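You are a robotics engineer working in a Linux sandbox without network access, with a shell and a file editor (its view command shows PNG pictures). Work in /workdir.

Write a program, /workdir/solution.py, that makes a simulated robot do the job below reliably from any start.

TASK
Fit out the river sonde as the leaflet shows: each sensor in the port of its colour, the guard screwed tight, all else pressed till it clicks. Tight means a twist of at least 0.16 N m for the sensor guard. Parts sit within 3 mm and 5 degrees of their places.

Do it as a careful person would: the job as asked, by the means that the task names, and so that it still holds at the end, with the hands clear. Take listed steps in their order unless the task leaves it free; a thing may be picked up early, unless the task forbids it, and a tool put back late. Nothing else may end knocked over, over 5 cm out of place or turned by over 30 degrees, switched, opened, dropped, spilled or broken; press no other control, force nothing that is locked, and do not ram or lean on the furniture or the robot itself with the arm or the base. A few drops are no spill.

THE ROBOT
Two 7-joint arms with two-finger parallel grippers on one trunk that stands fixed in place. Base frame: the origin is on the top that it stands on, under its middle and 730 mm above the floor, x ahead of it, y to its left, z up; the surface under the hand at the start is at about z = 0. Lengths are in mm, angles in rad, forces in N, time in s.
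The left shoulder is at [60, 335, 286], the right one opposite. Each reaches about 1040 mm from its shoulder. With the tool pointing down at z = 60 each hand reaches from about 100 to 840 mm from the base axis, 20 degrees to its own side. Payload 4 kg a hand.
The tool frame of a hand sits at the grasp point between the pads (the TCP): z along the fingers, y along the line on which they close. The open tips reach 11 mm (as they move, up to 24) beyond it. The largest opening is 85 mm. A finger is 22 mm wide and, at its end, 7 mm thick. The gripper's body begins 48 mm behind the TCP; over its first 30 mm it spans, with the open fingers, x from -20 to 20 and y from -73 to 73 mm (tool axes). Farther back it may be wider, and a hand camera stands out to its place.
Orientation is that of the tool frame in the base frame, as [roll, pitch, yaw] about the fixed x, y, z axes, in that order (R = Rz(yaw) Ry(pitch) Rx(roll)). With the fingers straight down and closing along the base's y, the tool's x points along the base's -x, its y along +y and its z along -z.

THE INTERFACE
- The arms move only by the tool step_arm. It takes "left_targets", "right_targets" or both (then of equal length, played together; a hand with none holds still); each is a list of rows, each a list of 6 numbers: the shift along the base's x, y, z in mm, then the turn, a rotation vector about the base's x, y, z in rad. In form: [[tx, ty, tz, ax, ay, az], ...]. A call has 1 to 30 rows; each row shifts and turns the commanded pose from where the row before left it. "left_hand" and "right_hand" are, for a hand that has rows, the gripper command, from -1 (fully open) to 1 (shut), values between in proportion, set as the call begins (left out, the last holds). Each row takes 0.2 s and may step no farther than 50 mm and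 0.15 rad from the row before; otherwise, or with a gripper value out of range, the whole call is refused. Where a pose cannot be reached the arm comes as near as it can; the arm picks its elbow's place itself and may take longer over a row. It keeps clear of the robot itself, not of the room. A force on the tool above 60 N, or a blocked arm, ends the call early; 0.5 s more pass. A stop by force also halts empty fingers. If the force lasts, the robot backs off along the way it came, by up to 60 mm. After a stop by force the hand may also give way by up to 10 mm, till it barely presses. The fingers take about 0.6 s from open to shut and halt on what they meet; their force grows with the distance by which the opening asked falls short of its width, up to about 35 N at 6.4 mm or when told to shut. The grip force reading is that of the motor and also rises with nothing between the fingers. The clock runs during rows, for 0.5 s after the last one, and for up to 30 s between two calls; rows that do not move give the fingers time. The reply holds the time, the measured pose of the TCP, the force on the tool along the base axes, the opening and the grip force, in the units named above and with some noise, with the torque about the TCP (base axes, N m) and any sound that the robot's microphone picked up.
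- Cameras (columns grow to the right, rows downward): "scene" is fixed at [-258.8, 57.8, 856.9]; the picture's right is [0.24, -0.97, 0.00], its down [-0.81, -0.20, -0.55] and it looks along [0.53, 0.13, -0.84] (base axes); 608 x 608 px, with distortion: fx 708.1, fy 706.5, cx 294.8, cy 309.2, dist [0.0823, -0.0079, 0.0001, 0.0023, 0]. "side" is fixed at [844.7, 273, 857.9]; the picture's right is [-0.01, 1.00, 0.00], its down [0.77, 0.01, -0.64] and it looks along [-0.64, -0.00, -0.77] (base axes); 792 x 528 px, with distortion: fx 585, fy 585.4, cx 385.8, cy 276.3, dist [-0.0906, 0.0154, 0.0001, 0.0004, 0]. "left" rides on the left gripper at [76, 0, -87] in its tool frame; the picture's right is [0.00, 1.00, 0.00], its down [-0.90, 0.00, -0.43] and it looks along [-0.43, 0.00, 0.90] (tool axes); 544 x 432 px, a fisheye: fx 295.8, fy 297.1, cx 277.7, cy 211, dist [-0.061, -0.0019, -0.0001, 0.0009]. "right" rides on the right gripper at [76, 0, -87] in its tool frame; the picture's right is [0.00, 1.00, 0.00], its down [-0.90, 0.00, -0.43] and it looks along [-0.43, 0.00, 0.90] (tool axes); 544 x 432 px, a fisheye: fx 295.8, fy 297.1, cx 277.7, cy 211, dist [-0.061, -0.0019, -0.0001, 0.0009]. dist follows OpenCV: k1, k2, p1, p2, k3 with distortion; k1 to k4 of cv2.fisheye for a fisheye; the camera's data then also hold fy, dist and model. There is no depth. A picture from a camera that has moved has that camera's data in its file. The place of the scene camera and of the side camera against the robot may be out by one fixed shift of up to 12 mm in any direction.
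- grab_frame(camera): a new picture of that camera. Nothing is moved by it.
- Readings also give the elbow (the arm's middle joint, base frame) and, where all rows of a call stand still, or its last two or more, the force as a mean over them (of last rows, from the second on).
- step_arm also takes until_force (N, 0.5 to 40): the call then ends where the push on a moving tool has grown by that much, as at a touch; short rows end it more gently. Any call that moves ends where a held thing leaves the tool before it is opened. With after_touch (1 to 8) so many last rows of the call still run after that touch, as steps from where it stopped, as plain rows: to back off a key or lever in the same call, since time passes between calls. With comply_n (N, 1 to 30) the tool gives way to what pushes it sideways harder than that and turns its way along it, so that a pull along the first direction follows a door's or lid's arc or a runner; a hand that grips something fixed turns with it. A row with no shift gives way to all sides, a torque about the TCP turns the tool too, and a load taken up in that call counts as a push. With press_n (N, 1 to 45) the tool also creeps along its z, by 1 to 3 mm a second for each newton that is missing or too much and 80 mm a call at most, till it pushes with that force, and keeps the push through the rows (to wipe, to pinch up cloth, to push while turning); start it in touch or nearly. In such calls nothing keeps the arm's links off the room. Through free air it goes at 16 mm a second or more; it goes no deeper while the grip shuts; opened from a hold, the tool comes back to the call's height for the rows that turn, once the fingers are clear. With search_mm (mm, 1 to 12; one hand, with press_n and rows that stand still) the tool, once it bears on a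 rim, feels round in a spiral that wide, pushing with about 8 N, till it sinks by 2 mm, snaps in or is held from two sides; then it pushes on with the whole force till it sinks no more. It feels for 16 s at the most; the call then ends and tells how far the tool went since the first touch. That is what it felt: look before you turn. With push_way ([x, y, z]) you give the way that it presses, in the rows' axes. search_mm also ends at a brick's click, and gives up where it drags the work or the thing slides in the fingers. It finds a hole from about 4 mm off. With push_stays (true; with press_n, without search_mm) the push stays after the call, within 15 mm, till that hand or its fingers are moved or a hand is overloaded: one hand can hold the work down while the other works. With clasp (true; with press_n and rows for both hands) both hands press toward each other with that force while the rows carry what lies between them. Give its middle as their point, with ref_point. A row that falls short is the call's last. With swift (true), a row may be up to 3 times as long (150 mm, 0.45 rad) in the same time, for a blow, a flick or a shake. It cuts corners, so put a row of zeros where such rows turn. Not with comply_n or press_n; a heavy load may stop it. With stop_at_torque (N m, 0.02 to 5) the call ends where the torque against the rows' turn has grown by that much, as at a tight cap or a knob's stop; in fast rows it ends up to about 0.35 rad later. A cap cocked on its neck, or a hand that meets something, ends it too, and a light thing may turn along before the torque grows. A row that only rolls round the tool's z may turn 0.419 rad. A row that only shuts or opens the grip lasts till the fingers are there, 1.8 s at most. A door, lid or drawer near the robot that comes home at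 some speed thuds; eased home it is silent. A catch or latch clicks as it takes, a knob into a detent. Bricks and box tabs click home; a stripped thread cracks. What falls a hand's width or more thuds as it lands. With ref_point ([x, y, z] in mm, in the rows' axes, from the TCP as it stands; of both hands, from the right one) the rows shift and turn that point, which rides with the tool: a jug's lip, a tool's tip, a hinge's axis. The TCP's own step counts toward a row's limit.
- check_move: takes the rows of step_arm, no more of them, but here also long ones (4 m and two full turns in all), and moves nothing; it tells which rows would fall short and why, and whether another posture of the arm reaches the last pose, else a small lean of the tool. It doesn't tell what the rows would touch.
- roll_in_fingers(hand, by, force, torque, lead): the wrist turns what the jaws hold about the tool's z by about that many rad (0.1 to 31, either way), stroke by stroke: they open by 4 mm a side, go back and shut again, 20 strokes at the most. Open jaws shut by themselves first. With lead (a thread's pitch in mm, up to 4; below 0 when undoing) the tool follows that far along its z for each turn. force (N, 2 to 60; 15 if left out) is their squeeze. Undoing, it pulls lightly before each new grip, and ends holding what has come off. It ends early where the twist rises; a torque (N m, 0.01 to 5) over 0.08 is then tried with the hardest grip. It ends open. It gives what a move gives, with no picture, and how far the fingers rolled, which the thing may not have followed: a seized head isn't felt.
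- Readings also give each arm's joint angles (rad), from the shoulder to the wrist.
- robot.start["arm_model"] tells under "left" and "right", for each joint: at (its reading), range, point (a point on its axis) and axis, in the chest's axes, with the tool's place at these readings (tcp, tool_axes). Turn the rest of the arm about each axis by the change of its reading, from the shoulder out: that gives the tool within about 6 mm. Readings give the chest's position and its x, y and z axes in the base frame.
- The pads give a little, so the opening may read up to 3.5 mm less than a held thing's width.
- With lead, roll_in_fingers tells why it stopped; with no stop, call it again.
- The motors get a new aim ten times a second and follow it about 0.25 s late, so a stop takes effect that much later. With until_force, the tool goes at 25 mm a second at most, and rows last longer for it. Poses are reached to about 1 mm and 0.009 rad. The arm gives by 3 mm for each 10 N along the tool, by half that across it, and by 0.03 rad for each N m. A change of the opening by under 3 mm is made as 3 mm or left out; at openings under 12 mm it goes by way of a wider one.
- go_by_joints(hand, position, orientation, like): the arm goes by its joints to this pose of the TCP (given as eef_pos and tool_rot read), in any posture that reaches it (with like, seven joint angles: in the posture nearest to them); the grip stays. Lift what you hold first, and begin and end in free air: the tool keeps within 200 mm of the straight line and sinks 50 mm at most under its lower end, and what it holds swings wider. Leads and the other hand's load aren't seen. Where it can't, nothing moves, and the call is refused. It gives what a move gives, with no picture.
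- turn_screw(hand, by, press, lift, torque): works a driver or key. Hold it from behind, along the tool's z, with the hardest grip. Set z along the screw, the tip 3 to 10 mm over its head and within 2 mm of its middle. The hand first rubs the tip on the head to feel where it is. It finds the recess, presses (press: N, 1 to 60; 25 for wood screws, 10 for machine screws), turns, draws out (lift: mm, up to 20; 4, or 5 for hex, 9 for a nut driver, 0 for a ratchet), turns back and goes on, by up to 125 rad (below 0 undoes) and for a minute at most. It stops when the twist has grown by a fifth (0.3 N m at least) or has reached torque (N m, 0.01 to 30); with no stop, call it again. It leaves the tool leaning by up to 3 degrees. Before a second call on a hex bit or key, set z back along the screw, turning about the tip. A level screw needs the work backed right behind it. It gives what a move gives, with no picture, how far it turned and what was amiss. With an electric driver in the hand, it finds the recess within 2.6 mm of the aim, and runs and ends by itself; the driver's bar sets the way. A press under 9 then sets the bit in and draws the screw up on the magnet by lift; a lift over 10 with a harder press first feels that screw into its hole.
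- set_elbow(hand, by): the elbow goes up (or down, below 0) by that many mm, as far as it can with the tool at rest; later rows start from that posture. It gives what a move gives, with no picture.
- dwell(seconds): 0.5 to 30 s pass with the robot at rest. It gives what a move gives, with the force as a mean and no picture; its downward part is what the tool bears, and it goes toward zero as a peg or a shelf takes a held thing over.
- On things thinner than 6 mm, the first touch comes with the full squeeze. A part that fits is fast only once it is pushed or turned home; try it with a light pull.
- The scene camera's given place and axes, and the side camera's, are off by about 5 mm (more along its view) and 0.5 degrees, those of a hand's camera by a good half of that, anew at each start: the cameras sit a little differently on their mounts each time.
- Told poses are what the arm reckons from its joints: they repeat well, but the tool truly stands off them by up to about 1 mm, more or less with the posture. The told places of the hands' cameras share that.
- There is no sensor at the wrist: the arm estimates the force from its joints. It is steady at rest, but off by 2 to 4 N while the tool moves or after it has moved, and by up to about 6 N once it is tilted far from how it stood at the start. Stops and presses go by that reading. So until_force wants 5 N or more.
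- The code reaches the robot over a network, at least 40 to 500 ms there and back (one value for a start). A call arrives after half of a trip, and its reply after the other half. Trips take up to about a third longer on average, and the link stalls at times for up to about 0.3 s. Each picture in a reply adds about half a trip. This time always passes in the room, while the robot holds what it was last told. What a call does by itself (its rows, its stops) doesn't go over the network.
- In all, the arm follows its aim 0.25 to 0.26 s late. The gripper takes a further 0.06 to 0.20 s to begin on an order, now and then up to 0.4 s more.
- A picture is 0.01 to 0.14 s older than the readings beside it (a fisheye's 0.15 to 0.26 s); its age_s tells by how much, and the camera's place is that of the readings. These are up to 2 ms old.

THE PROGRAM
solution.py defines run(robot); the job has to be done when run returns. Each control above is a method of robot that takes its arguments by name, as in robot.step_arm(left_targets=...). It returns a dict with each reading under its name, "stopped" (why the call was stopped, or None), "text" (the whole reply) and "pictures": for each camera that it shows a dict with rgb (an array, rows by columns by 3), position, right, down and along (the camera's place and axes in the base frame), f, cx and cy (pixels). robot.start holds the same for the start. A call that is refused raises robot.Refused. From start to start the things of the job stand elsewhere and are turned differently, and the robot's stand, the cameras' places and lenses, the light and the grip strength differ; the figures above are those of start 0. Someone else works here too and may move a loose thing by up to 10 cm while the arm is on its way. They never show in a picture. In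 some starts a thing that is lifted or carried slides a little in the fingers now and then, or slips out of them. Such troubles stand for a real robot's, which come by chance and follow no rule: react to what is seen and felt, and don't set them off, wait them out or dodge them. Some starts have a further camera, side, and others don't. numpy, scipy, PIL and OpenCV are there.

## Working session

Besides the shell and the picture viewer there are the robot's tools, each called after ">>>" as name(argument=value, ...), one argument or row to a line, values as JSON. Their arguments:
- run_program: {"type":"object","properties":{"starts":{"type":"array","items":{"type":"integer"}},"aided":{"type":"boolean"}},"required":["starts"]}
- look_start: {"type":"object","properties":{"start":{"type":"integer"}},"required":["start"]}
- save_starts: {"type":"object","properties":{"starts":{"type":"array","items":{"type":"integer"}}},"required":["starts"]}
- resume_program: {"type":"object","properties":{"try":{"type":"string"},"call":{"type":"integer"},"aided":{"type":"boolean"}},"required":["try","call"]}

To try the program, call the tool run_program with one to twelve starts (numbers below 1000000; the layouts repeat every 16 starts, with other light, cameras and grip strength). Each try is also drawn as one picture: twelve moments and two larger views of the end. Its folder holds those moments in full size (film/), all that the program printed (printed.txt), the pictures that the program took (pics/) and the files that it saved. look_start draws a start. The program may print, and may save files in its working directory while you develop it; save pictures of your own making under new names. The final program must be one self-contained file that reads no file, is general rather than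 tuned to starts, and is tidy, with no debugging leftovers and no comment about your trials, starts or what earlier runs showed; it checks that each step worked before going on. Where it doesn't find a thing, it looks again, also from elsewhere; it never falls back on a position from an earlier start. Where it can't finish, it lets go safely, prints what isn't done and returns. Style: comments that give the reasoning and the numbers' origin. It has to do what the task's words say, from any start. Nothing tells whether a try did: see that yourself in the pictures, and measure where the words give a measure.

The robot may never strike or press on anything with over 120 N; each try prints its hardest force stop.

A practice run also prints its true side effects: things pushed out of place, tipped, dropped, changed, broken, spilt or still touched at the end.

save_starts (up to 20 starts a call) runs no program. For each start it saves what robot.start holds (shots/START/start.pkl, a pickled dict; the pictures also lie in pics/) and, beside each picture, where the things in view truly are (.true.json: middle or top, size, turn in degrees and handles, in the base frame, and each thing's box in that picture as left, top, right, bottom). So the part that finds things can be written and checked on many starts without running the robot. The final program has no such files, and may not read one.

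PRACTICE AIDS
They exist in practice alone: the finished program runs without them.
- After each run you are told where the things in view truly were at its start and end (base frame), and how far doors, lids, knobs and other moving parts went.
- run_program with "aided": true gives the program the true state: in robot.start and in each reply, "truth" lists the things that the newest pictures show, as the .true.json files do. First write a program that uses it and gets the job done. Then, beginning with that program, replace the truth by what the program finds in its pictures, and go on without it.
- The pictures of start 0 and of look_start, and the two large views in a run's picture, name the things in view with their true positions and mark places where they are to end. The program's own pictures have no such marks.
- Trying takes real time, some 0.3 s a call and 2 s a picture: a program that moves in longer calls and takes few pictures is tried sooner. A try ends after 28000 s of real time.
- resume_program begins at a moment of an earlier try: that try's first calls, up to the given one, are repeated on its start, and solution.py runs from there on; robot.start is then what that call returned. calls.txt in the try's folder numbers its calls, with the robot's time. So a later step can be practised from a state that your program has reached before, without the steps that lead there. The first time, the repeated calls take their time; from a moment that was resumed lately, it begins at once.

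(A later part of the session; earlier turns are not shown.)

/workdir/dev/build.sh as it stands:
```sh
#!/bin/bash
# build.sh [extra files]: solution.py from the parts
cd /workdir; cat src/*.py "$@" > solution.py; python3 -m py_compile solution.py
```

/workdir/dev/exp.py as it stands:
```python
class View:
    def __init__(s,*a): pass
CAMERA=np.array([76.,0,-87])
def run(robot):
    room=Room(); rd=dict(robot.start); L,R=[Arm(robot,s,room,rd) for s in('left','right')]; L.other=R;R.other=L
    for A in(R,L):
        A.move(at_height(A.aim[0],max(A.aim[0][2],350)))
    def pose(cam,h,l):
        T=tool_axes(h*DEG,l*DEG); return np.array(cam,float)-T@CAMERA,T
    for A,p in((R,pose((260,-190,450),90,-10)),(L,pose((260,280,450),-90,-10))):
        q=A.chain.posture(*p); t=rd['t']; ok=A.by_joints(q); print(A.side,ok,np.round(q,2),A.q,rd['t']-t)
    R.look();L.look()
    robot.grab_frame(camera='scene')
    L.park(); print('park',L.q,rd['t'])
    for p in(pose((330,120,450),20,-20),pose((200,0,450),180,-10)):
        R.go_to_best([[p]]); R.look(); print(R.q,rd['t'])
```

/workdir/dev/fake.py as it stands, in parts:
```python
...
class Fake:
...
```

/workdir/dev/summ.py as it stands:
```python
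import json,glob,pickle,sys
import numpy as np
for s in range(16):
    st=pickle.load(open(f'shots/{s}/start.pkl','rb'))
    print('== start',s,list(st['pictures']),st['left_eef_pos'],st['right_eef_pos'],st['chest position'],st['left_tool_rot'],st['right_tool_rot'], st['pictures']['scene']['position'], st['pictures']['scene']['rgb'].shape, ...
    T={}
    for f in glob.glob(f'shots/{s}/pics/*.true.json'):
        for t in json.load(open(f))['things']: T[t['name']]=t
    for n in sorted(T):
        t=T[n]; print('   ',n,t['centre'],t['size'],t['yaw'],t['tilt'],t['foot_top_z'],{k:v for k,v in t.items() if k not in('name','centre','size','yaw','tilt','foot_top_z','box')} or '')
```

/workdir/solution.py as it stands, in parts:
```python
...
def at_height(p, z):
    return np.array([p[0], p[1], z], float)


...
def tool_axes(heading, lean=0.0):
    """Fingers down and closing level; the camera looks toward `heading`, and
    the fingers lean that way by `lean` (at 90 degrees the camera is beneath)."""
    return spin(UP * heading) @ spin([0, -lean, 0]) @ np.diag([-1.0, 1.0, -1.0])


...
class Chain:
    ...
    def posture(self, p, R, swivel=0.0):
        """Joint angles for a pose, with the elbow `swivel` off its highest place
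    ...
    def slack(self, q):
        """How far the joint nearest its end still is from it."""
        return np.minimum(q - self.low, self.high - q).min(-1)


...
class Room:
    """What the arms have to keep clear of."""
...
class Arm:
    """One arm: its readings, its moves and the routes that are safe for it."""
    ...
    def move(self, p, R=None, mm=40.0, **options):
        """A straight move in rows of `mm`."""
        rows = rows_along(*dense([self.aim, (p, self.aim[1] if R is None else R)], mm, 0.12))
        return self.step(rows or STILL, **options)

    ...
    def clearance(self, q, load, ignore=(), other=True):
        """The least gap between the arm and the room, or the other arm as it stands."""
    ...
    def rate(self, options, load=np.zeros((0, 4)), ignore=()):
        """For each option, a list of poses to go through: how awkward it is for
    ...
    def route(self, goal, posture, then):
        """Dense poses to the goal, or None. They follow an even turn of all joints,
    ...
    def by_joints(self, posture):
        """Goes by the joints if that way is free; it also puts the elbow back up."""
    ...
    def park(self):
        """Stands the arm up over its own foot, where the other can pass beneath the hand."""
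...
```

```bash
cd /workdir; cat src/40_arm.py; cat dev/cam0.py dev/fit0.py; python dev/summ.py
```

```text
# --------------------------------------------------------------------------
# Arms. The robot keeps clear of itself but not of the room, and it picks the
# elbow's place by taking the smallest joint step for each row. So each route
# is played through on a model first.
# --------------------------------------------------------------------------
class Chain:
    """One arm's kinematics, for whole batches of poses at a time."""

    def __init__(self, start, side):
        model = start["arm_model"][side]
        origin, axes = np.array(start["chest position"]), np.array(start["chest axes"])
        self.reading = np.array(model["at"])
        self.low, self.high = np.array(model["range"]).T
        self.points = np.array(model["point"]) @ axes + origin
        self.axes = unit(np.array(model["axis"]) @ axes)
        self.tcp = np.array(model["tcp"]) @ axes + origin
        self.tool = Rotation.from_matrix((np.array(model["tool_axes"]) @ axes).T).as_matrix()
        # With all joints at zero the arm stands straight up, its axes along z and y in turn.
        tcp, self.upright, joints, along = self.forward(np.zeros(7))
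        self.signs = np.sign(along.sum(1))
        self.shoulder = at_height(joints[0], joints[1, 2])
        self.links = np.diff([joints[1, 2], joints[3, 2], joints[5, 2], tcp[2]])

    def forward(self, q):
        """The TCP, the tool's axes, and a point and the axis of each joint."""
        q = np.asarray(q, float)
        turns = spin(self.axes * (q - self.reading)[..., None])
        R, t = np.broadcast_to(np.eye(3), q.shape[:-1] + (3, 3)), np.zeros(q.shape[:-1] + (3,))
        joints, along = [], []
        for i in range(7):
            joints.append(R @ self.points[i] + t)
            along.append(R @ self.axes[i])
            R = R @ turns[..., i, :, :]
            t = joints[-1] - R @ self.points[i]
        return R @ self.tcp + t, R @ self.tool, np.stack(joints, -2), np.stack(along, -2)

    def toward(self, q, p, R):
        """The smallest joint step toward a pose nearby, and how far off (mm) q was."""
        tcp, tool, joints, along = self.forward(q)
        J = np.concatenate([np.cross(along, tcp[..., None, :] - joints) / 1000, along], -1)
        gap = np.concatenate([(p - tcp) / 1000, turn_between(tool, R)], -1)
        step = J @ np.linalg.solve(np.swapaxes(J, -1, -2) @ J + 1e-5 * np.eye(6), gap[..., None])
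        return q + np.clip(step[..., 0], -0.5, 0.5), 1000 * np.linalg.norm(gap, axis=-1)

    def posture(self, p, R, swivel=0.0):
        """Joint angles for a pose, with the elbow `swivel` off its highest place
        (NaN if out of reach): a shoulder-elbow-wrist triangle, then polished."""
        upper, fore, hand = self.links
        wrist = p - hand * R[..., 2] - self.shoulder
        span, n = np.linalg.norm(wrist, axis=-1, keepdims=True), unit(wrist)
        cos = np.clip((upper ** 2 + span ** 2 - fore ** 2) / (2 * upper * span), -0.999, 0.999)
        aside, swivel = unit(np.cross(UP, n)), np.asarray(swivel)[..., None]
        u = n * cos + np.sqrt(1 - cos ** 2) * (np.cross(n, aside) * np.cos(swivel) + aside * np.sin(swivel))
        v = unit(wrist - upper * u)
        hinge = unit(np.cross(u, v))

        def zyz(m):
            return np.stack([np.arctan2(m[..., 1, 2], m[..., 0, 2]), np.arccos(np.clip(m[..., 2, 2], -1, 1)),
                             np.arctan2(m[..., 2, 1], -m[..., 2, 0])], -1)

        def untwisted(angles, k):
            flipped = wrap(angles * [1, -1, 1] + [np.pi, 0, np.pi])
            return np.where(np.abs(angles[..., k:k + 1]) > 0.75 * np.pi, flipped, angles)

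        first = untwisted(zyz(np.stack([np.cross(hinge, u), hinge, u], -1)), 2)
        last = untwisted(zyz(np.stack([np.cross(hinge, v), hinge, v], -2) @ R @ self.upright.T), 0)
        bend = np.arccos(np.clip((u * v).sum(-1, keepdims=True), -1, 1))
        q = np.concatenate([first, bend, last], -1) * self.signs
        for _ in range(4):
            q, off = self.toward(q, p, R)
        return np.where(off[..., None] < 1, q, np.nan)

    def follow(self, q, p, R):
        """The postures that the robot will take along a dense row of poses."""
        postures = []
        for k in range(len(p)):
            for _ in range(2):
                q, off = self.toward(q, p[k], R[k])
            if off > 10:
                return None
            postures.append(q)
        return np.array(postures)

    def slack(self, q):
        """How far the joint nearest its end still is from it."""
        return np.minimum(q - self.low, self.high - q).min(-1)


# Balls (x, y, z, radius; tool axes) that cover the hand behind the fingers:
# palm, finger links, camera and the wrist's housing.
HAND_BALLS = np.array([[0, 0, -80, 40], [0, 0, -125, 52], [0, 48, -52, 26], [0, -48, -52, 26],
                       [83, 0, -97, 23], [55, 25, -160, 26], [55, -25, -160, 26]], float)
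OPEN_FINGERS = np.array([[0, 52, -2, 15], [0, -52, -2, 15]], float)
STILL = [[0.0] * 6]


def dense(poses, mm=25.0, rad=0.1):
    """Poses at small steps along straight moves through the given ones."""
    ps, Rs = [poses[0][0]], [poses[0][1]]
    for (p0, R0), (p1, R1) in zip(poses, poses[1:]):
        turn = turn_between(R0, R1)
        n = int(max(np.linalg.norm(p1 - p0) / mm, np.linalg.norm(turn) / rad) + 0.999)
        for k in range(1, n + 1):
            ps.append(p0 + (p1 - p0) * k / n)
            Rs.append(spin(turn * k / n) @ R0)
    return np.array(ps), np.array(Rs)


def rows_along(p, R):
    return np.hstack([np.diff(p, axis=0), turn_between(R[:-1], R[1:])]).tolist()


class Room:
    """What the arms have to keep clear of."""

    def __init__(self):
        self.things = {}      # name: (end, end, radius)
        self.leaflet = None   # middle of its lower edge, and the level way into it
        self.bench = None     # the sonde's place, and the level way to the back wall

    def distance(self, points, ignore=()):
        d = [points[..., 2]]
        d += [to_segment(points, a, b) - r for a, b, r in TRUNK]
        d += [to_segment(points, a, b) - r for name, (a, b, r) in self.things.items() if name not in ignore]
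        if self.leaflet is not None:
            foot, inward = self.leaflet
            deep, aside = (points - foot) @ inward, (points - foot) @ np.cross(UP, inward)
            d.append(np.max([(LEAFLET_LEAN * points[..., 2] - deep) / np.hypot(1, LEAFLET_LEAN),
                             points[..., 2] - LEAFLET_H, deep - LEAFLET_DEPTH,
                             np.abs(aside) - LEAFLET_W / 2 - 15], axis=0))
        if self.bench is not None:
            # The sonde is screwed square to the bench, near its middle: the walls
            # stand over 350 mm behind it and over 590 mm to either side.
            middle, inward = self.bench
            d.append(350 - (points - middle) @ inward)
            d.append(590 - np.abs((points - middle) @ np.cross(UP, inward)))
        return np.min(d, axis=0)


class Arm:
    """One arm: its readings, its moves and the routes that are safe for it."""

    def __init__(self, robot, side, room, readings):
        self.robot, self.side, self.room, self.readings = robot, side, room, readings
        self.chain = Chain(robot.start, side)
        self.other = None
        self.load = OPEN_FINGERS         # balls round the fingers and what they hold
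        self.mount = None                # the camera's error on its mount, once measured
        self.sonde = None                # the sonde as this arm reckons its place
        self.parked = False
        self.aim = self.pose             # the commanded pose, from which rows count

    @property
    def pose(self):
        return (np.array(self.readings[self.side + "_eef_pos"]),
                Rotation.from_euler("xyz", self.readings[self.side + "_tool_rot"]).as_matrix())

    @property
    def q(self):
        return np.array(self.readings[self.side + "_joint angles"])

    @property
    def opening(self):
        return self.readings[self.side + "_opening"]

    def call(self, name, **arguments):
        reply = getattr(self.robot, name)(**arguments)
        self.readings.update(reply)
        return reply

    def step(self, rows, opening=None, **options):
        """Plays rows, 30 to a call, and keeps track of the commanded pose."""
        if opening is not None:
            options[self.side + "_hand"] = float(np.clip(1 - 2 * opening / 85, -1, 1))
        for k in range(0, len(rows), 30):
            part = [[float(x) for x in row] for row in rows[k:k + 30]]
            reply = self.call("step_arm", **{self.side + "_targets": part}, **options)
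            p, R = self.aim
            for row in part:
                p, R = p + row[:3], spin(row[3:]) @ R
            # Poses are reached to about 1 mm and 0.009 rad; more means that a
            # stop, a press or a limit has moved the commanded pose.
            short = np.linalg.norm(self.pose[0] - p) > 2.5 or np.linalg.norm(turn_between(R, self.pose[1])) > 0.025
            self.aim = self.pose if short or reply["stopped"] or "press_n" in options else (p, R)
            if reply["stopped"] or "out of reach" in reply["text"]:
                break
        return reply

    def move(self, p, R=None, mm=40.0, **options):
        """A straight move in rows of `mm`."""
        rows = rows_along(*dense([self.aim, (p, self.aim[1] if R is None else R)], mm, 0.12))
        return self.step(rows or STILL, **options)

    def settle(self, p, R=None):
        """Takes out what the arm is short of a pose close by, as its readings tell."""
        R = self.aim[1] if R is None else R
        for _ in range(3):
            gap = np.r_[p - self.pose[0], turn_between(self.pose[1], R)]
            if np.linalg.norm(gap[:3]) < 0.45 and np.linalg.norm(gap[3:]) < 0.005:
                return
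            n = int(max(np.linalg.norm(gap[:3]) / 10, np.linalg.norm(gap[3:]) / 0.1)) + 1
            self.step([gap / n] * n + STILL)

    def grip(self, opening):
        """Opens or shuts the fingers and gives them their 0.6 s."""
        self.step(STILL * 3, opening=opening)
        return self.opening

    def look(self):
        return View(self.robot.grab_frame(camera=self.side)["pictures"][self.side], self)

    def balls(self, q, load):
        """Centres and radii of balls that cover the arm in these postures."""
        tcp, tool, joints, _ = self.chain.forward(q)
        shoulder, elbow, wrist = (joints[..., k, None, :] for k in (1, 3, 5))
        share = np.linspace(0, 1, 6)[1:, None]
        hand = np.vstack([HAND_BALLS, load])
        centres = [shoulder + share[1:] * (elbow - shoulder), elbow + share * (wrist - elbow),
                   wrist + share[:2] * 1.1 * (tcp[..., None, :] - wrist),
                   tcp[..., None, :] + hand[:, :3] @ np.swapaxes(tool, -1, -2)]
        return np.concatenate(centres, -2), np.r_[[50.0] * 4, [46.0] * 7, hand[:, 3]]

    def clearance(self, q, load, ignore=(), other=True):
        """The least gap between the arm and the room, or the other arm as it stands."""
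        centres, radii = self.balls(q, load)
        gap = self.room.distance(centres, ignore)
        for arm in (self, self.other):
            column = to_segment(centres, at_height(arm.chain.shoulder, 0), arm.chain.shoulder) - 50
            gap = np.minimum(gap, column)
        if other:
            theirs, sizes = self.other.balls(self.other.q, OPEN_FINGERS)
            gap = np.minimum(gap, (np.linalg.norm(centres[..., None, :] - theirs, axis=-1) - sizes - 10).min(-1))
        return (gap - radii).min(-1)

    def rate(self, options, load=np.zeros((0, 4)), ignore=()):
        """For each option, a list of poses to go through: how awkward it is for
        this arm (inf: impossible), and the best posture for its first pose."""
        p = np.array([[pose[0] for pose in option] for option in options])
        R = np.array([[pose[1] for pose in option] for option in options])
        costs, firsts = [], []
        for swivel in (0.0, 0.45, -0.45):
            q = self.chain.posture(p, R, swivel)
            reached = ~np.isnan(q).any(-1)
            q = np.nan_to_num(q)
            slack, gap = self.chain.slack(q), self.clearance(q, load, ignore, other=False)
            cost = (4 * np.clip(0.35 - slack, 0, None) + np.clip(50 - gap, 0, None) / 30
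                    + 2 * np.clip(0.6 - q[..., 3], 0, None)             # a stretched elbow
                    + np.clip(0.35 - np.abs(q[..., 5]), 0, None))       # a straight wrist
            possible = reached & (slack > 0.05) & (gap > 6) & (q[..., 3] > 0.3)
            smooth = (np.abs(np.diff(q, axis=1)).max(-1) < 1.2).all(-1)
            costs.append(np.where(possible.all(-1) & smooth, cost.max(-1) + abs(swivel), np.inf))
            firsts.append(q[:, 0])
        best = np.argmin(costs, axis=0)
        return np.min(costs, axis=0), np.array(firsts)[best, np.arange(len(options))]

    def route(self, goal, posture, then):
        """Dense poses to the goal, or None. They follow an even turn of all joints,
        which keeps these off their ends, and are raised as far as the room demands."""
        even = np.linspace(self.q, posture, int(np.abs(posture - self.q).max() / 0.15) + 2)
        p, R, _, _ = self.chain.forward(even)
        share = np.linspace(0, 1, len(p))[:, None]
        p = p + (1 - share) * (self.aim[0] - p[0]) + share * (goal[0] - p[-1])
        R[0], R[-1] = self.aim[1], goal[1]
        ends = self.clearance(even[[0, -1]], self.load)
        for floor in (0, 190, 250, 310, 370, 430):
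            raised = [(at_height(a, max(a[2], floor)), b) for a, b in zip(p, R)]
            path = dense([self.aim] + raised + [goal])
            postures = self.chain.follow(self.q, *path)
            if postures is None or self.chain.slack(postures).min() < min(0.03, self.chain.slack(self.q) - 0.005):
                continue
            # 25 mm of room is wanted, but less has to do near an end that has less.
            wanted = np.full(len(postures), 25.0)
            for end, pose in zip(ends, (self.aim, goal)):
                wanted = np.minimum(wanted, end - 3 + 0.1 * np.linalg.norm((path[0] - pose[0])[:, :2], axis=1))
            if (self.clearance(postures, self.load) < wanted).any():
                continue
            onward = self.chain.follow(postures[-1], *dense([goal] + then))
            if onward is not None and self.chain.slack(onward).min() > 0.03:
                return path
        return None

    def robot_agrees(self, path, then):
        """Asks the robot, which knows its own body best, about a route."""
        keep = np.unique(np.linspace(0, len(path[0]) - 1, 30 - len(then)).round().astype(int))
        p = np.array(list(path[0][keep]) + [pose[0] for pose in then])
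        R = np.array(list(path[1][keep]) + [pose[1] for pose in then])
        try:
            return len(p) < 2 or "every row is in reach" in self.robot.check_move(
                **{self.side + "_targets": rows_along(p, R)})["text"]
< truncated lines 292-429 >
....0, 12.0, 80.0] -141.0 0 [7.0, 87.0] 
== start 1 ['scene', 'right', 'left', 'side'] [389.8, 244.6, 350.4] [443.3, -121.3, 289.8] [0.0, 0.0, 285.7] [-3.141, 0.0, -3.14] [-3.141, -0.002, 3.14] [  8.  436.2 818.1] (608, 608, 3) (432, 544, 3) 295.8
    conductivity sensor [280.0, 261.0, 47.0] [12.0, 12.0, 80.0] -68.0 0 [7.0, 87.0] 
    optical sensor [325.0, 150.0, 47.0] [12.0, 12.0, 80.0] -68.0 0 [7.0, 87.0] 
    pH sensor [310.0, 187.0, 47.0] [12.0, 12.0, 80.0] -68.0 0 [7.0, 87.0] 
    sensor guard [157.0, -95.0, 29.0] [58.0, 58.0, 122.0] 34.0 90 [0.0, 58.0] 
    sensor holder [310.0, 187.0, 19.0] [196.0, 44.0, 37.0] -68.0 0 [0.0, 37.0] 
    sensor wiper [347.0, 117.0, 58.0] [14.0, 28.0, 102.0] -68.0 1 [7.0, 109.0] 
    sonde leaflet [572.0, 60.0, 133.0] [420.0, 193.0, 265.0] -91.0 0 [0.0, 265.0] 
    steel sinker [374.0, -169.0, 13.0] [58.0, 58.0, 25.0] 127.0 0 [0.0, 25.0] 
    turbidity sensor [295.0, 224.0, 47.0] [12.0, 12.0, 80.0] -68.0 0 [7.0, 87.0] 
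== start 2 ['scene', 'right', 'left', 'side'] [407.4, 360.7, 353.3] [375.9, 4.7, 359.1] [-0.1, 0.2, 286.1] [3.14, 0.003, 3.142] [-3.141, 0.0, -3.141] [ 413.4 -500.9  764.3] (608, 608, 3) (432, 544, 3) 295.8
    conductivity sensor [205.0, 314.0, 47.0] [12.0, 12.0, 80.0] -69.0 0 [7.0, 87.0] 
    optical sensor [248.0, 202.0, 47.0] [12.0, 12.0, 80.0] -69.0 0 [7.0, 87.0] 
    pH sensor [234.0, 239.0, 47.0] [12.0, 12.0, 80.0] -69.0 0 [7.0, 87.0] 
    seal packet [540.0, 490.0, 20.0] [110.0, 80.0, 40.0] -86.0 0 [0.0, 40.0] 
    sensor guard [85.0, -130.0, 29.0] [58.0, 58.0, 122.0] 178.0 90 [0.0, 58.0] 
    sensor holder [234.0, 239.0, 19.0] [196.0, 44.0, 37.0] -69.0 0 [0.0, 37.0] 
    sensor wiper [270.0, 168.0, 58.0] [14.0, 28.0, 102.0] -69.0 1 [7.0, 109.0] 
    sonde leaflet [485.0, -50.0, 133.0] [420.0, 193.0, 265.0] -87.0 0 [0.0, 265.0] 
    steel sinker [283.0, -187.0, 13.0] [58.0, 58.0, 25.0] 151.0 0 [0.0, 25.0] 
    turbidity sensor [219.0, 276.0, 47.0] [12.0, 12.0, 80.0] -69.0 0 [7.0, 87.0] 
== start 3 ['scene', 'right', 'left', 'side'] [433.5, 153.8, 346.6] [466.1, -278.8, 344.0] [-0.1, -0.0, 285.8] [-3.141, 0.0, -3.14] [3.141, 0.0, -3.141] [-210.4  350.9  826.5] (608, 608, 3) (432, 544, 3) 295.8
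    conductivity sensor [277.0, 183.0, 47.0] [12.0, 12.0, 80.0] -64.0 0 [7.0, 87.0] 
    optical sensor [330.0, 75.0, 47.0] [12.0, 12.0, 80.0] -64.0 0 [7.0, 87.0] 
    pH sensor [312.0, 111.0, 47.0] [12.0, 12.0, 80.0] -64.0 0 [7.0, 87.0] 
    seal packet [540.0, 340.0, 20.0] [110.0, 80.0, 40.0] -86.0 0 [0.0, 40.0] 
    sensor guard [294.0, -291.0, 29.0] [58.0, 58.0, 122.0] -119.0 90 [0.0, 58.0] 
    sensor holder [312.0, 111.0, 19.0] [196.0, 44.0, 37.0] -64.0 0 [0.0, 37.0] 
    sensor wiper [354.0, 43.0, 58.0] [14.0, 28.0, 102.0] -64.0 1 [7.0, 109.0] 
    sonde leaflet [498.0, -172.0, 133.0] [420.0, 193.0, 265.0] -87.0 0 [0.0, 265.0] 
    steel sinker [68.0, -160.0, 13.0] [58.0, 58.0, 25.0] 168.0 0 [0.0, 25.0] 
    turbidity sensor [295.0, 147.0, 47.0] [12.0, 12.0, 80.0] -64.0 0 [7.0, 87.0] 
== start 4 ['scene', 'right', 'left', 'side'] [469.3, 274.0, 283.4] [451.7, -86.3, 289.2] [0.1, 0.1, 285.7] [-3.14, 0.0, -3.138] [3.142, 0.002, -3.14] [-120.3 -270.2  846.9] (608, 608, 3) (432, 544, 3) 295.8
    conductivity sensor [276.0, 217.0, 47.0] [12.0, 12.0, 80.0] -117.0 0 [7.0, 87.0] 
    optical sensor [221.0, 110.0, 47.0] [12.0, 12.0, 80.0] -117.0 0 [7.0, 87.0] 
    pH sensor [239.0, 145.0, 47.0] [12.0, 12.0, 80.0] -117.0 0 [7.0, 87.0] 
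    seal packet [640.0, 540.0, 20.0] [110.0, 80.0, 40.0] -86.0 0 [0.0, 40.0] 
    sensor guard [220.0, -146.0, 29.0] [58.0, 58.0, 122.0] 52.0 90 [0.0, 58.0] 
    sensor holder [239.0, 145.0, 19.0] [196.0, 44.0, 37.0] -117.0 0 [0.0, 37.0] 
    sensor wiper [210.0, 71.0, 58.0] [14.0, 28.0, 102.0] -117.0 1 [7.0, 109.0] 
    sonde leaflet [583.0, 12.0, 133.0] [420.0, 193.0, 265.0] -92.0 0 [0.0, 265.0] 
    steel sinker [419.0, -123.0, 13.0] [58.0, 58.0, 25.0] -40.0 0 [0.0, 25.0] 
    turbidity sensor [258.0, 181.0, 47.0] [12.0, 12.0, 80.0] -117.0 0 [7.0, 87.0] 
== start 5 ['scene', 'right', 'left', 'side'] [383.7, 495.1, 327.9] [375.2, 33.5, 252.0] [0.1, -0.1, 285.8] [-3.142, -0.002, -3.141] [3.141, 0.002, -3.141] [-154.2 -340.6  822.7] (608, 608, 3) (432, 544, 3) 295.8
    conductivity sensor [207.0, 409.0, 47.0] [12.0, 12.0, 80.0] -98.0 0 [7.0, 87.0] 
    optical sensor [190.0, 291.0, 47.0] [12.0, 12.0, 80.0] -98.0 0 [7.0, 87.0] 
    pH sensor [195.0, 330.0, 47.0] [12.0, 12.0, 80.0] -98.0 0 [7.0, 87.0] 
    seal packet [540.0, 540.0, 20.0] [110.0, 80.0, 40.0] -86.0 0 [0.0, 40.0] 
    sensor guard [184.0, -26.0, 29.0] [58.0, 58.0, 122.0] -178.0 90 [0.0, 58.0] 
    sensor holder [195.0, 330.0, 19.0] [196.0, 44.0, 37.0] -98.0 0 [0.0, 37.0] 
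    sensor wiper [192.0, 250.0, 58.0] [14.0, 28.0, 102.0] -98.0 1 [7.0, 109.0] 
    sonde leaflet [437.0, 183.0, 133.0] [420.0, 193.0, 265.0] -79.0 0 [0.0, 265.0] 
    steel sinker [198.0, -129.0, 13.0] [58.0, 58.0, 25.0] -156.0 0 [0.0, 25.0] 
    turbidity sensor [201.0, 370.0, 47.0] [12.0, 12.0, 80.0] -98.0 0 [7.0, 87.0] 
== start 6 ['scene', 'right', 'left', 'side'] [453.2, 434.1, 293.6] [376.7, -11.5, 287.2] [-0.1, 0.1, 285.7] [-3.14, 0.002, 3.14] [-3.141, 0.002, 3.141] [-384.8   91.5  748.4] (608, 608, 3) (432, 544, 3) 295.8
    conductivity sensor [563.0, 215.0, 47.0] [12.0, 12.0, 80.0] -157.0 0 [7.0, 87.0] 
    optical sensor [452.0, 168.0, 47.0] [12.0, 12.0, 80.0] -157.0 0 [7.0, 87.0] 
    pH sensor [489.0, 184.0, 47.0] [12.0, 12.0, 80.0] -157.0 0 [7.0, 87.0] 
    sensor guard [262.0, -18.0, 29.0] [58.0, 58.0, 122.0] -148.0 90 [0.0, 58.0] 
    sensor holder [489.0, 184.0, 19.0] [196.0, 44.0, 37.0] -157.0 0 [0.0, 37.0] 
    sensor wiper [419.0, 145.0, 58.0] [14.0, 28.0, 102.0] -157.0 1 [7.0, 109.0] 
    sonde leaflet [436.0, -134.0, 133.0] [420.0, 193.0, 265.0] -138.0 0 [0.0, 265.0] 
    steel sinker [130.0, 156.0, 13.0] [58.0, 58.0, 25.0] -123.0 0 [0.0, 25.0] 
    turbidity sensor [526.0, 199.0, 47.0] [12.0, 12.0, 80.0] -157.0 0 [7.0, 87.0] 
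== start 7 ['scene', 'right', 'left', 'side'] [460.0, 426.4, 275.6] [375.5, 11.6, 343.1] [-0.0, -0.0, 285.7] [3.141, 0.0, -3.14] [-3.138, 0.002, -3.14] [-96.5   5.8 787.1] (608, 608, 3) (432, 544, 3) 295.8
    conductivity sensor [373.0, 392.0, 47.0] [12.0, 12.0, 80.0] -70.0 0 [7.0, 87.0] 
    optical sensor [414.0, 280.0, 47.0] [12.0, 12.0, 80.0] -70.0 0 [7.0, 87.0] 
    pH sensor [400.0, 317.0, 47.0] [12.0, 12.0, 80.0] -70.0 0 [7.0, 87.0] 
    seal packet [640.0, 540.0, 20.0] [110.0, 80.0, 40.0] -86.0 0 [0.0, 40.0] 
    sensor guard [445.0, 27.0, 29.0] [58.0, 58.0, 122.0] 85.0 90 [0.0, 58.0] 
    sensor holder [400.0, 317.0, 19.0] [196.0, 44.0, 37.0] -70.0 0 [0.0, 37.0] 
    sensor wiper [436.0, 245.0, 58.0] [14.0, 28.0, 102.0] -70.0 1 [7.0, 109.0] 
    sonde leaflet [615.0, 41.0, 133.0] [420.0, 193.0, 265.0] -88.0 0 [0.0, 265.0] 
    steel sinker [379.0, -150.0, 13.0] [58.0, 58.0, 25.0] 121.0 0 [0.0, 25.0] 
    turbidity sensor [386.0, 355.0, 47.0] [12.0, 12.0, 80.0] -70.0 0 [7.0, 87.0] 
== start 8 ['scene', 'right', 'left', 'side'] [421.7, 478.8, 326.0] [369.2, 71.3, 321.0] [-0.2, 0.1, 285.7] [-3.141, 0.002, -3.142] [-3.142, 0.0, -3.141] [-329.2  278.8  810.4] (608, 608, 3) (432, 544, 3) 295.8
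    conductivity sensor [403.0, 249.0, 47.0] [12.0, 12.0, 80.0] -167.0 0 [7.0, 87.0] 
    optical sensor [286.0, 222.0, 47.0] [12.0, 12.0, 80.0] -167.0 0 [7.0, 87.0] 
    pH sensor [325.0, 231.0, 47.0] [12.0, 12.0, 80.0] -167.0 0 [7.0, 87.0] 
    sensor guard [197.0, -21.0, 29.0] [58.0, 58.0, 122.0] -89.0 90 [0.0, 58.0] 
    sensor holder [325.0, 231.0, 19.0] [196.0, 44.0, 37.0] -167.0 0 [0.0, 37.0] 
    sensor wiper [249.0, 205.0, 58.0] [14.0, 28.0, 102.0] -167.0 1 [7.0, 109.0] 
    sonde leaflet [444.0, -77.0, 133.0] [420.0, 193.0, 265.0] -138.0 0 [0.0, 265.0] 
    steel sinker [72.0, 148.0, 13.0] [58.0, 58.0, 25.0] -16.0 0 [0.0, 25.0] 
    turbidity sensor [364.0, 240.0, 47.0] [12.0, 12.0, 80.0] -167.0 0 [7.0, 87.0] 
== start 9 ['scene', 'right', 'left', 'side'] [409.3, 210.5, 319.2] [362.9, -99.8, 373.0] [0.1, -0.0, 285.9] [3.14, 0.002, 3.14] [-3.142, 0.0, -3.141] [-261.3 -422.2  695.4] (608, 608, 3) (432, 544, 3) 295.8
    conductivity sensor [100.0, 215.0, 47.0] [12.0, 12.0, 80.0] -68.0 0 [7.0, 87.0] 
    optical sensor [146.0, 104.0, 47.0] [12.0, 12.0, 80.0] -68.0 0 [7.0, 87.0] 
    pH sensor [130.0, 141.0, 47.0] [12.0, 12.0, 80.0] -68.0 0 [7.0, 87.0] 
    seal packet [540.0, 440.0, 20.0] [110.0, 80.0, 40.0] -86.0 0 [0.0, 40.0] 
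    sensor guard [270.0, 122.0, 29.0] [58.0, 58.0, 122.0] -77.0 90 [0.0, 58.0] 
    sensor holder [130.0, 141.0, 19.0] [196.0, 44.0, 37.0] -68.0 0 [0.0, 37.0] 
    sensor wiper [168.0, 71.0, 58.0] [14.0, 28.0, 102.0] -68.0 1 [7.0, 109.0] 
    sonde leaflet [508.0, -10.0, 133.0] [420.0, 193.0, 265.0] -95.0 0 [0.0, 265.0] 
    steel sinker [280.0, -152.0, 13.0] [58.0, 58.0, 25.0] -69.0 0 [0.0, 25.0] 
    turbidity sensor [115.0, 178.0, 47.0] [12.0, 12.0, 80.0] -68.0 0 [7.0, 87.0] 
== start 10 ['scene', 'right', 'left', 'side'] [429.0, 507.7, 286.5] [374.2, 37.8, 344.0] [0.1, 0.1, 285.7] [-3.141, 0.0, 3.142] [3.142, 0.0, 3.141] [-249.4 -514.4  632.7] (608, 608, 3) (432, 544, 3) 295.8
    conductivity sensor [348.0, 416.0, 47.0] [12.0, 12.0, 80.0] -123.0 0 [7.0, 87.0] 
    optical sensor [283.0, 315.0, 47.0] [12.0, 12.0, 80.0] -123.0 0 [7.0, 87.0] 
    pH sensor [304.0, 349.0, 47.0] [12.0, 12.0, 80.0] -123.0 0 [7.0, 87.0] 
    seal packet [590.0, 590.0, 20.0] [110.0, 80.0, 40.0] -86.0 0 [0.0, 40.0] 
    sensor guard [191.0, 36.0, 29.0] [58.0, 58.0, 122.0] -31.0 90 [0.0, 58.0] 
    sensor holder [304.0, 349.0, 19.0] [196.0, 44.0, 37.0] -123.0 0 [0.0, 37.0] 
    sensor wiper [268.0, 277.0, 58.0] [14.0, 28.0, 102.0] -123.0 1 [7.0, 109.0] 
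    sonde leaflet [500.0, 58.0, 133.0] [420.0, 193.0, 265.0] -93.0 0 [0.0, 265.0] 
    steel sinker [294.0, -250.0, 13.0] [58.0, 58.0, 25.0] -57.0 0 [0.0, 25.0] 
    turbidity sensor [326.0, 383.0, 47.0] [12.0, 12.0, 80.0] -123.0 0 [7.0, 87.0] 
== start 11 ['scene', 'right', 'left', 'side'] [506.9, 538.7, 289.6] [376.1, 16.3, 376.8] [0.0, -0.0, 285.9] [3.14, 0.0, 3.141] [-3.142, 0.002, 3.138] [-147.  -297.2  962.8] (608, 608, 3) (432, 544, 3) 295.8
    conductivity sensor [233.0, 318.0, 47.0] [12.0, 12.0, 80.0] -60.0 0 [7.0, 87.0] 
    optical sensor [292.0, 214.0, 47.0] [12.0, 12.0, 80.0] -60.0 0 [7.0, 87.0] 
    pH sensor [272.0, 249.0, 47.0] [12.0, 12.0, 80.0] -60.0 0 [7.0, 87.0] 
    seal packet [590.0, 490.0, 20.0] [110.0, 80.0, 40.0] -86.0 0 [0.0, 40.0] 
    sensor guard [251.0, -297.0, 29.0] [58.0, 58.0, 122.0] 179.0 90 [0.0, 58.0] 
    sensor holder [272.0, 249.0, 19.0] [196.0, 44.0, 37.0] -60.0 0 [0.0, 37.0] 
    sensor wiper [319.0, 183.0, 58.0] [14.0, 28.0, 102.0] -60.0 1 [7.0, 109.0] 
    sonde leaflet [573.0, 58.0, 133.0] [420.0, 193.0, 265.0] -91.0 0 [0.0, 265.0] 
    steel sinker [237.0, -72.0, 13.0] [58.0, 58.0, 25.0] 128.0 0 [0.0, 25.0] 
    turbidity sensor [253.0, 283.0, 47.0] [12.0, 12.0, 80.0] -60.0 0 [7.0, 87.0] 
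== start 12 ['scene', 'right', 'left', 'side'] [416.6, 349.2, 308.1] [456.7, -55.9, 365.7] [-0.1, 0.1, 285.7] [-3.141, 0.0, -3.14] [3.141, 0.002, 3.14] [-90.6  -2.1 791.5] (608, 608, 3) (432, 544, 3) 295.8
    conductivity sensor [150.0, 282.0, 47.0] [12.0, 12.0, 80.0] -65.0 0 [7.0, 87.0] 
    optical sensor [202.0, 173.0, 47.0] [12.0, 12.0, 80.0] -65.0 0 [7.0, 87.0] 
    pH sensor [184.0, 210.0, 47.0] [12.0, 12.0, 80.0] -65.0 0 [7.0, 87.0] 
    seal packet [540.0, 440.0, 20.0] [110.0, 80.0, 40.0] -86.0 0 [0.0, 40.0] 
    sensor guard [259.0, -184.0, 29.0] [58.0, 58.0, 122.0] 59.0 90 [0.0, 58.0] 
    sensor holder [184.0, 210.0, 19.0] [196.0, 44.0, 37.0] -65.0 0 [0.0, 37.0] 
    sensor wiper [226.0, 141.0, 58.0] [14.0, 28.0, 102.0] -65.0 1 [7.0, 109.0] 
    sonde leaflet [484.0, -107.0, 133.0] [420.0, 193.0, 265.0] -98.0 0 [0.0, 265.0] 
    steel sinker [134.0, -228.0, 13.0] [58.0, 58.0, 25.0] 66.0 0 [0.0, 25.0] 
    turbidity sensor [167.0, 246.0, 47.0] [12.0, 12.0, 80.0] -65.0 0 [7.0, 87.0] 
== start 13 ['scene', 'right', 'left', 'side'] [406.3, 362.3, 334.3] [375.3, -22.8, 300.4] [-0.1, 0.2, 285.8] [-3.142, 0.0, -3.141] [-3.14, 0.002, -3.141] [-88.8 521.6 854.3] (608, 608, 3) (432, 544, 3) 295.8
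    conductivity sensor [248.0, 246.0, 47.0] [12.0, 12.0, 80.0] -110.0 0 [7.0, 87.0] 
    optical sensor [208.0, 133.0, 47.0] [12.0, 12.0, 80.0] -110.0 0 [7.0, 87.0] 
    pH sensor [221.0, 171.0, 47.0] [12.0, 12.0, 80.0] -110.0 0 [7.0, 87.0] 
    seal packet [640.0, 540.0, 20.0] [110.0, 80.0, 40.0] -86.0 0 [0.0, 40.0] 
    sensor guard [419.0, 59.0, 29.0] [58.0, 58.0, 122.0] 76.0 90 [0.0, 58.0] 
    sensor holder [221.0, 171.0, 19.0] [196.0, 44.0, 37.0] -110.0 0 [0.0, 37.0] 
    sensor wiper [202.0, 93.0, 58.0] [14.0, 28.0, 102.0] -110.0 1 [7.0, 109.0] 
    sonde leaflet [604.0, 139.0, 133.0] [420.0, 193.0, 265.0] -91.0 0 [0.0, 265.0] 
    steel sinker [436.0, -135.0, 13.0] [58.0, 58.0, 25.0] -36.0 0 [0.0, 25.0] 
    turbidity sensor [235.0, 209.0, 47.0] [12.0, 12.0, 80.0] -110.0 0 [7.0, 87.0] 
== start 14 ['scene', 'right', 'left', 'side'] [430.3, 331.7, 309.0] [453.0, -77.3, 319.0] [0.0, 0.0, 285.7] [-3.141, 0.002, -3.141] [-3.142, 0.0, -3.14] [ 480.7 -366.3  858.5] (608, 608, 3) (432, 544, 3) 295.8
    conductivity sensor [131.0, 247.0, 47.0] [12.0, 12.0, 80.0] -75.0 0 [7.0, 87.0] 
    optical sensor [162.0, 131.0, 47.0] [12.0, 12.0, 80.0] -75.0 0 [7.0, 87.0] 
    pH sensor [152.0, 170.0, 47.0] [12.0, 12.0, 80.0] -75.0 0 [7.0, 87.0] 
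    seal packet [540.0, 440.0, 20.0] [110.0, 80.0, 40.0] -86.0 0 [0.0, 40.0] 
    sensor guard [171.0, -177.0, 29.0] [58.0, 58.0, 122.0] 131.0 90 [0.0, 58.0] 
    sensor holder [152.0, 170.0, 19.0] [196.0, 44.0, 37.0] -75.0 0 [0.0, 37.0] 
    sensor wiper [180.0, 95.0, 58.0] [14.0, 28.0, 102.0] -75.0 1 [7.0, 109.0] 
    sonde leaflet [485.0, -78.0, 133.0] [420.0, 193.0, 265.0] -85.0 0 [0.0, 265.0] 
    steel sinker [311.0, -166.0, 13.0] [58.0, 58.0, 25.0] 154.0 0 [0.0, 25.0] 
    turbidity sensor [142.0, 208.0, 47.0] [12.0, 12.0, 80.0] -75.0 0 [7.0, 87.0] 
== start 15 ['scene', 'right', 'left', 'side'] [427.3, 335.6, 319.3] [372.0, -57.4, 301.0] [-0.0, -0.1, 285.8] [3.142, 0.002, 3.142] [-3.142, 0.0, -3.141] [-174.6 -569.2  624.6] (608, 608, 3) (432, 544, 3) 295.8
    conductivity sensor [330.0, 311.0, 47.0] [12.0, 12.0, 80.0] -85.0 0 [7.0, 87.0] 
    optical sensor [341.0, 191.0, 47.0] [12.0, 12.0, 80.0] -85.0 0 [7.0, 87.0] 
    pH sensor [337.0, 231.0, 47.0] [12.0, 12.0, 80.0] -85.0 0 [7.0, 87.0] 
    seal packet [590.0, 490.0, 20.0] [110.0, 80.0, 40.0] -86.0 0 [0.0, 40.0] 
    sensor guard [133.0, 59.0, 29.0] [58.0, 58.0, 122.0] 10.0 90 [0.0, 58.0] 
    sensor holder [337.0, 231.0, 19.0] [196.0, 44.0, 37.0] -85.0 0 [0.0, 37.0] 
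    sensor wiper [353.0, 152.0, 58.0] [14.0, 28.0, 102.0] -85.0 1 [7.0, 109.0] 
    sonde leaflet [525.0, 37.0, 133.0] [420.0, 193.0, 265.0] -95.0 0 [0.0, 265.0] 
    steel sinker [178.0, -205.0, 13.0] [58.0, 58.0, 25.0] 77.0 0 [0.0, 25.0] 
    turbidity sensor [334.0, 271.0, 47.0] [12.0, 12.0, 80.0] -85.0 0 [7.0, 87.0] 
```

```bash
cd /workdir; sed -n 285,400p src/40_arm.py
```

```text
        """Asks the robot, which knows its own body best, about a route."""
        keep = np.unique(np.linspace(0, len(path[0]) - 1, 30 - len(then)).round().astype(int))
        p = np.array(list(path[0][keep]) + [pose[0] for pose in then])
        R = np.array(list(path[1][keep]) + [pose[1] for pose in then])
        try:
            return len(p) < 2 or "every row is in reach" in self.robot.check_move(
                **{self.side + "_targets": rows_along(p, R)})["text"]
        except self.robot.Refused:      # too long to be asked about in one go
            return True

    def by_joints(self, posture):
        """Goes by the joints if that way is free; it also puts the elbow back up."""
        even = np.linspace(self.q, posture, 40)
        gap = self.clearance(even, self.load)
        if gap.min() < min(25, gap[0] - 3, gap[-1] - 3):
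            return False
        p, R, _, _ = self.chain.forward(posture)
        try:
            reply = self.call("go_by_joints", hand=self.side, position=p.tolist(), like=posture.tolist(),
                              orientation=Rotation.from_matrix(R).as_euler("xyz").tolist())
        except self.robot.Refused:
            return False
        self.aim = self.pose
        return not reply["stopped"]

    def travel(self, poses, posture, opening=None):
        """Goes to the first pose so that straight moves through the others can follow."""
        goal, then = poses[0], list(poses[1:])
        path = self.route(goal, posture, then)
        if path is None:
            here = self.chain.posture(*self.pose)
            drifted = np.abs(here - self.q).max() > 0.25 and self.chain.slack(here) > 0.03
            if drifted and self.by_joints(here):
                path = self.route(goal, posture, then)
        if path is None and self.by_joints(posture):
            path = self.route(goal, posture, then)
        if path is None or not self.robot_agrees(path, then):
            return False
        self.parked = False
        reply = self.step(rows_along(*thinned(*path)) + STILL, opening=opening)
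        if reply["stopped"]:
            raise Trouble("the %s arm met something on its way" % self.side)
        return np.linalg.norm(self.pose[0] - goal[0]) < 4

    def go_to_best(self, options, extra=0.0, opening=None, **rating):
        """Travels to the handiest option that works and returns its index."""
        cost, postures = self.rate(options, **rating)
        cost = cost + extra + 0.1 * np.abs(postures - self.q).max(-1)
        for k in np.argsort(cost)[:6]:
            if np.isfinite(cost[k]) and self.travel(options[k], postures[k], opening):
                return k
        raise Trouble("the %s arm finds no way there" % self.side)

    def park(self):
        """Stands the arm up over its own foot, where the other can pass beneath the hand."""
        if self.parked:
            return
        posture = np.array([0, -0.2, 0, 0.6, 0, 1.85, np.clip(self.q[6], -2.4, 2.4)])
        if not self.travel([self.chain.forward(posture)[:2]], posture):
            raise Trouble("the %s arm can't get out of the way" % self.side)
        self.parked = True


def thinned(p, R):
    """Drops poses from a dense route as long as a row stays under 45 mm and 0.14 rad."""
    keep = [0]
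    for k in range(1, len(p) - 1):
        step = p[k + 1] - p[keep[-1]]
        corner = to_segment(p[k], p[keep[-1]], p[k + 1]) > 2
        if corner or np.linalg.norm(step) > 45 or np.linalg.norm(turn_between(R[keep[-1]], R[k + 1])) > 0.14:
            keep.append(k)
    keep.append(len(p) - 1)
    return p[keep], R[keep]
```

```bash
cd /workdir; cat dev/cam0.py dev/fit0.py; python dev/summ.py | head -12
```

```text
import numpy as np, cv2
class Cam:
    def __init__(s,pic):
        s.rgb=pic['rgb']; s.p=np.array(pic['position'],float)
        A=np.array([pic['right'],pic['down'],pic['along']],float).T
        u,_,vt=np.linalg.svd(A); s.R=u@vt
        s.f=np.array([pic['f'],pic.get('fy',pic['f'])]); s.c=np.array([pic['cx'],pic['cy']]); s.k=np.array(pic['dist']); s.fish=pic['model']=='fisheye'
    def px(s,P):
        q=(np.asarray(P,float)-s.p)@s.R
        if s.fish:
            r=np.hypot(q[...,0],q[...,1])+1e-9; t=np.arctan2(r,q[...,2]); t2=t*t
            d=t*(1+t2*(s.k[0]+t2*(s.k[1]+t2*(s.k[2]+t2*s.k[3]))))
            return q[...,:2]*(d/r)[...,None]*s.f+s.c
        x=q[...,0]/q[...,2];y=q[...,1]/q[...,2];r2=x*x+y*y;k1,k2,p1,p2,k3=s.k
        g=1+r2*(k1+r2*(k2+r2*k3))
        return np.stack([x*g+2*p1*x*y+p2*(r2+2*x*x),y*g+p1*(r2+2*y*y)+2*p2*x*y],-1)*s.f+s.c
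    def ray(s,uv):
        m=(np.asarray(uv,float)-s.c)/s.f
        if s.fish:
            d=np.hypot(m[...,0],m[...,1])+1e-9;t=d.copy()
            for _ in range(12):
                t2=t*t;t=d/(1+t2*(s.k[0]+t2*(s.k[1]+t2*(s.k[2]+t2*s.k[3]))))
            q=np.concatenate([m*(np.sin(t)/d)[...,None],np.cos(t)[...,None]],-1)
        else:
            K=np.array([[s.f[0],0,s.c[0]],[0,s.f[1],s.c[1]],[0,0,1]])
            n=cv2.undistortPoints(np.asarray(uv,float).reshape(-1,1,2),K,s.k).reshape(m.shape)
            q=np.concatenate([n,np.ones(n.shape[:-1]+(1,))],-1);q/=np.linalg.norm(q,axis=-1,keepdims=True)
        return q@s.R.T
    def onz(s,uv,z):
        d=s.ray(uv);return s.p+d*((z-s.p[2])/d[...,2])[...,None]
    def ortho(s,o,ex,ey,n,m,res):
        u=(np.arange(n)-(n-1)/2)*res;v=(np.arange(m)-(m-1)/2)*res
        P=np.asarray(o,float)+u[None,:,None]*np.asarray(ex,float)+v[:,None,None]*np.asarray(ey,float)
        uv=s.px(P).astype(np.float32)
        return cv2.remap(s.rgb,uv[...,0],uv[...,1],cv2.INTER_CUBIC)
def tri(cams,uvs):
    A=np.zeros((3,3));b=np.zeros(3)
    for c,uv in zip(cams,uvs):
        d=c.ray(np.array(uv,float));M=np.eye(3)-np.outer(d,d);A+=M;b+=M@c.p
    P=np.linalg.solve(A,b)
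    return P,[np.round(c.px(P)-uv,2) for c,uv in zip(cams,uvs)]
from scipy.optimize import least_squares
from scipy.ndimage import gaussian_filter1d
def sample(rgb,uv):
    uv=uv.astype(np.float32); return cv2.remap(rgb.astype(np.float32),uv[...,0],uv[...,1],cv2.INTER_LINEAR,borderMode=cv2.BORDER_REPLICATE)
def trace(cam,P,N,reach,feat):
    a=cam.px(P); n=cam.px(P+.2*N)-a; n/=np.linalg.norm(n,axis=1,keepdims=True)+1e-9
    t=np.arange(-reach,reach+.01,.25)
    f=feat(sample(cam.rgb,a[:,None]+t[None,:,None]*n[:,None]))
    g=-gaussian_filter1d(f,3,axis=1,order=1,mode='nearest')*4
    k=np.clip(g.argmax(1),1,len(t)-2);i=np.arange(len(a))
    l,m,r=g[i,k-1],g[i,k],g[i,k+1]
    off=t[k]+.25*np.clip(.5*(l-r)/np.minimum(l-2*m+r,-1e-9),-1,1)
    return a+off[:,None]*n,n,m
HUE={'yellow':(.45,.35,-.8),'red':(.8,-.45,-.35),'blue':(-.6,-.15,.75),'green':(-.7,.7,0)}
def ringcentre(cam,c,name):
    a=np.linspace(0,2*np.pi,48,endpoint=False);N=np.c_[np.cos(a),np.sin(a),0*a];c=np.array(c,float);r=7
    for reach in(4,2,2):
        e,n,w=trace(cam,c+r*N,N,reach,lambda x:x@np.array(HUE[name]))
        s=least_squares(lambda x:((cam.px(np.r_[x[:2],c[2]]+x[2]*N)-e)*n).sum(1),np.r_[c[:2],r],loss='soft_l1',f_scale=.3)
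        c[:2]=s.x[:2];r=s.x[2]
    return c,r,np.std(s.fun)
== start 0 ['scene', 'right', 'left', 'side'] [419.1, 559.2, 361.1] [375.1, 18.8, 301.2] [-0.1, -0.0, 285.9] [-3.142, -0.002, 3.14] [3.141, 0.0, -3.142] [-258.8   57.8  856.9] (608, 608, 3) (432, 544, 3) 295.8
    conductivity sensor [447.0, 312.0, 47.0] [12.0, 12.0, 80.0] -141.0 0 [7.0, 87.0] 
    optical sensor [354.0, 236.0, 47.0] [12.0, 12.0, 80.0] -141.0 0 [7.0, 87.0] 
    pH sensor [385.0, 262.0, 47.0] [12.0, 12.0, 80.0] -141.0 0 [7.0, 87.0] 
    sensor guard [242.0, -20.0, 29.0] [58.0, 58.0, 122.0] 90.0 90 [0.0, 58.0] 
    sensor holder [385.0, 262.0, 19.0] [196.0, 44.0, 37.0] -141.0 0 [0.0, 37.0] 
    sensor wiper [328.0, 205.0, 58.0] [14.0, 28.0, 102.0] -141.0 1 [7.0, 109.0] 
    sonde leaflet [530.0, -27.0, 133.0] [420.0, 193.0, 265.0] -127.0 0 [0.0, 265.0] 
    steel sinker [37.0, 138.0, 13.0] [58.0, 58.0, 25.0] -8.0 0 [0.0, 25.0] 
    turbidity sensor [416.0, 287.0, 47.0] [12.0, 12.0, 80.0] -141.0 0 [7.0, 87.0] 
== start 1 ['scene', 'right', 'left', 'side'] [389.8, 244.6, 350.4] [443.3, -121.3, 289.8] [0.0, 0.0, 285.7] [-3.141, 0.0, -3.14] [-3.141, -0.002, 3.14] [  8.  436.2 818.1] (608, 608, 3) (432, 544, 3) 295.8
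    conductivity sensor [280.0, 261.0, 47.0] [12.0, 12.0, 80.0] -68.0 0 [7.0, 87.0] 
```

View /workdir/start0/pics/000_scene.png

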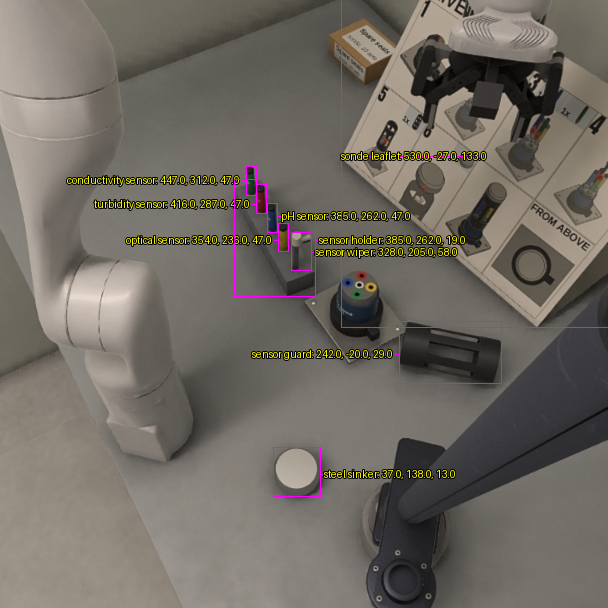

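```bash
cd /workdir; dev/build.sh dev/exp.py; cat > dev/t1.py <<'E'
import sys,numpy as np,time
sys.path[:0]=['/workdir','/workdir/dev']
import solution as S
from fake import Fake
np.set_printoptions(precision=2,suppress=True,linewidth=150)
r=Fake(S,0)
room=S.Room(); rd=dict(r.start); L,R=[S.Arm(r,s,room,rd) for s in('left','right')]; L.other=R;R.other=L
def pose(cam,h,l):
    T=S.tool_axes(h*S.DEG,l*S.DEG); return np.array(cam,float)-T@S.CAMERA,T
for A in(R,L): A.move(S.at_height(A.aim[0],max(A.aim[0][2],350)))
for A,p in((R,pose((260,-190,450),90,-10)),(L,pose((260,280,450),-90,-10))):
    print(p[0]); q=A.chain.posture(*p); print(A.by_joints(q),q)
L.park()
for p in(pose((330,120,450),20,-20),pose((200,0,450),180,-10)):
    q=R.chain.posture(*p); print(p[0],q,R.chain.slack(q),R.clearance(q,R.load),R.rate([[p]]))
    print(R.route(p,q,[]) is not None)
E
python dev/t1.py
```

```text
[ 260.   -130.26  351.12]
True [ 0.9   0.03  0.    1.7   0.11  1.55 -2.48]
[260.   220.26 351.12]
True [ 0.68 -0.12  0.    1.85  0.14  1.53 -2.26]
[369.15 134.25 342.25] [ 0.88  1.02  0.    0.13 -0.23  2.28  2.48] -0.23460407525311977 68.4187155052833 (array([inf]), array([[ 0.88,  1.02,  0.  ,  0.13, -0.23,  2.28,  2.48]]))
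False
[140.26   0.   351.12] [ 1.49  0.05  0.    1.68  0.18  1.4  -1.52] 0.6438678912850786 68.4091469550915 (array([0.]), array([[ 1.49,  0.05,  0.  ,  1.68,  0.18,  1.4 , -1.52]]))
True
```

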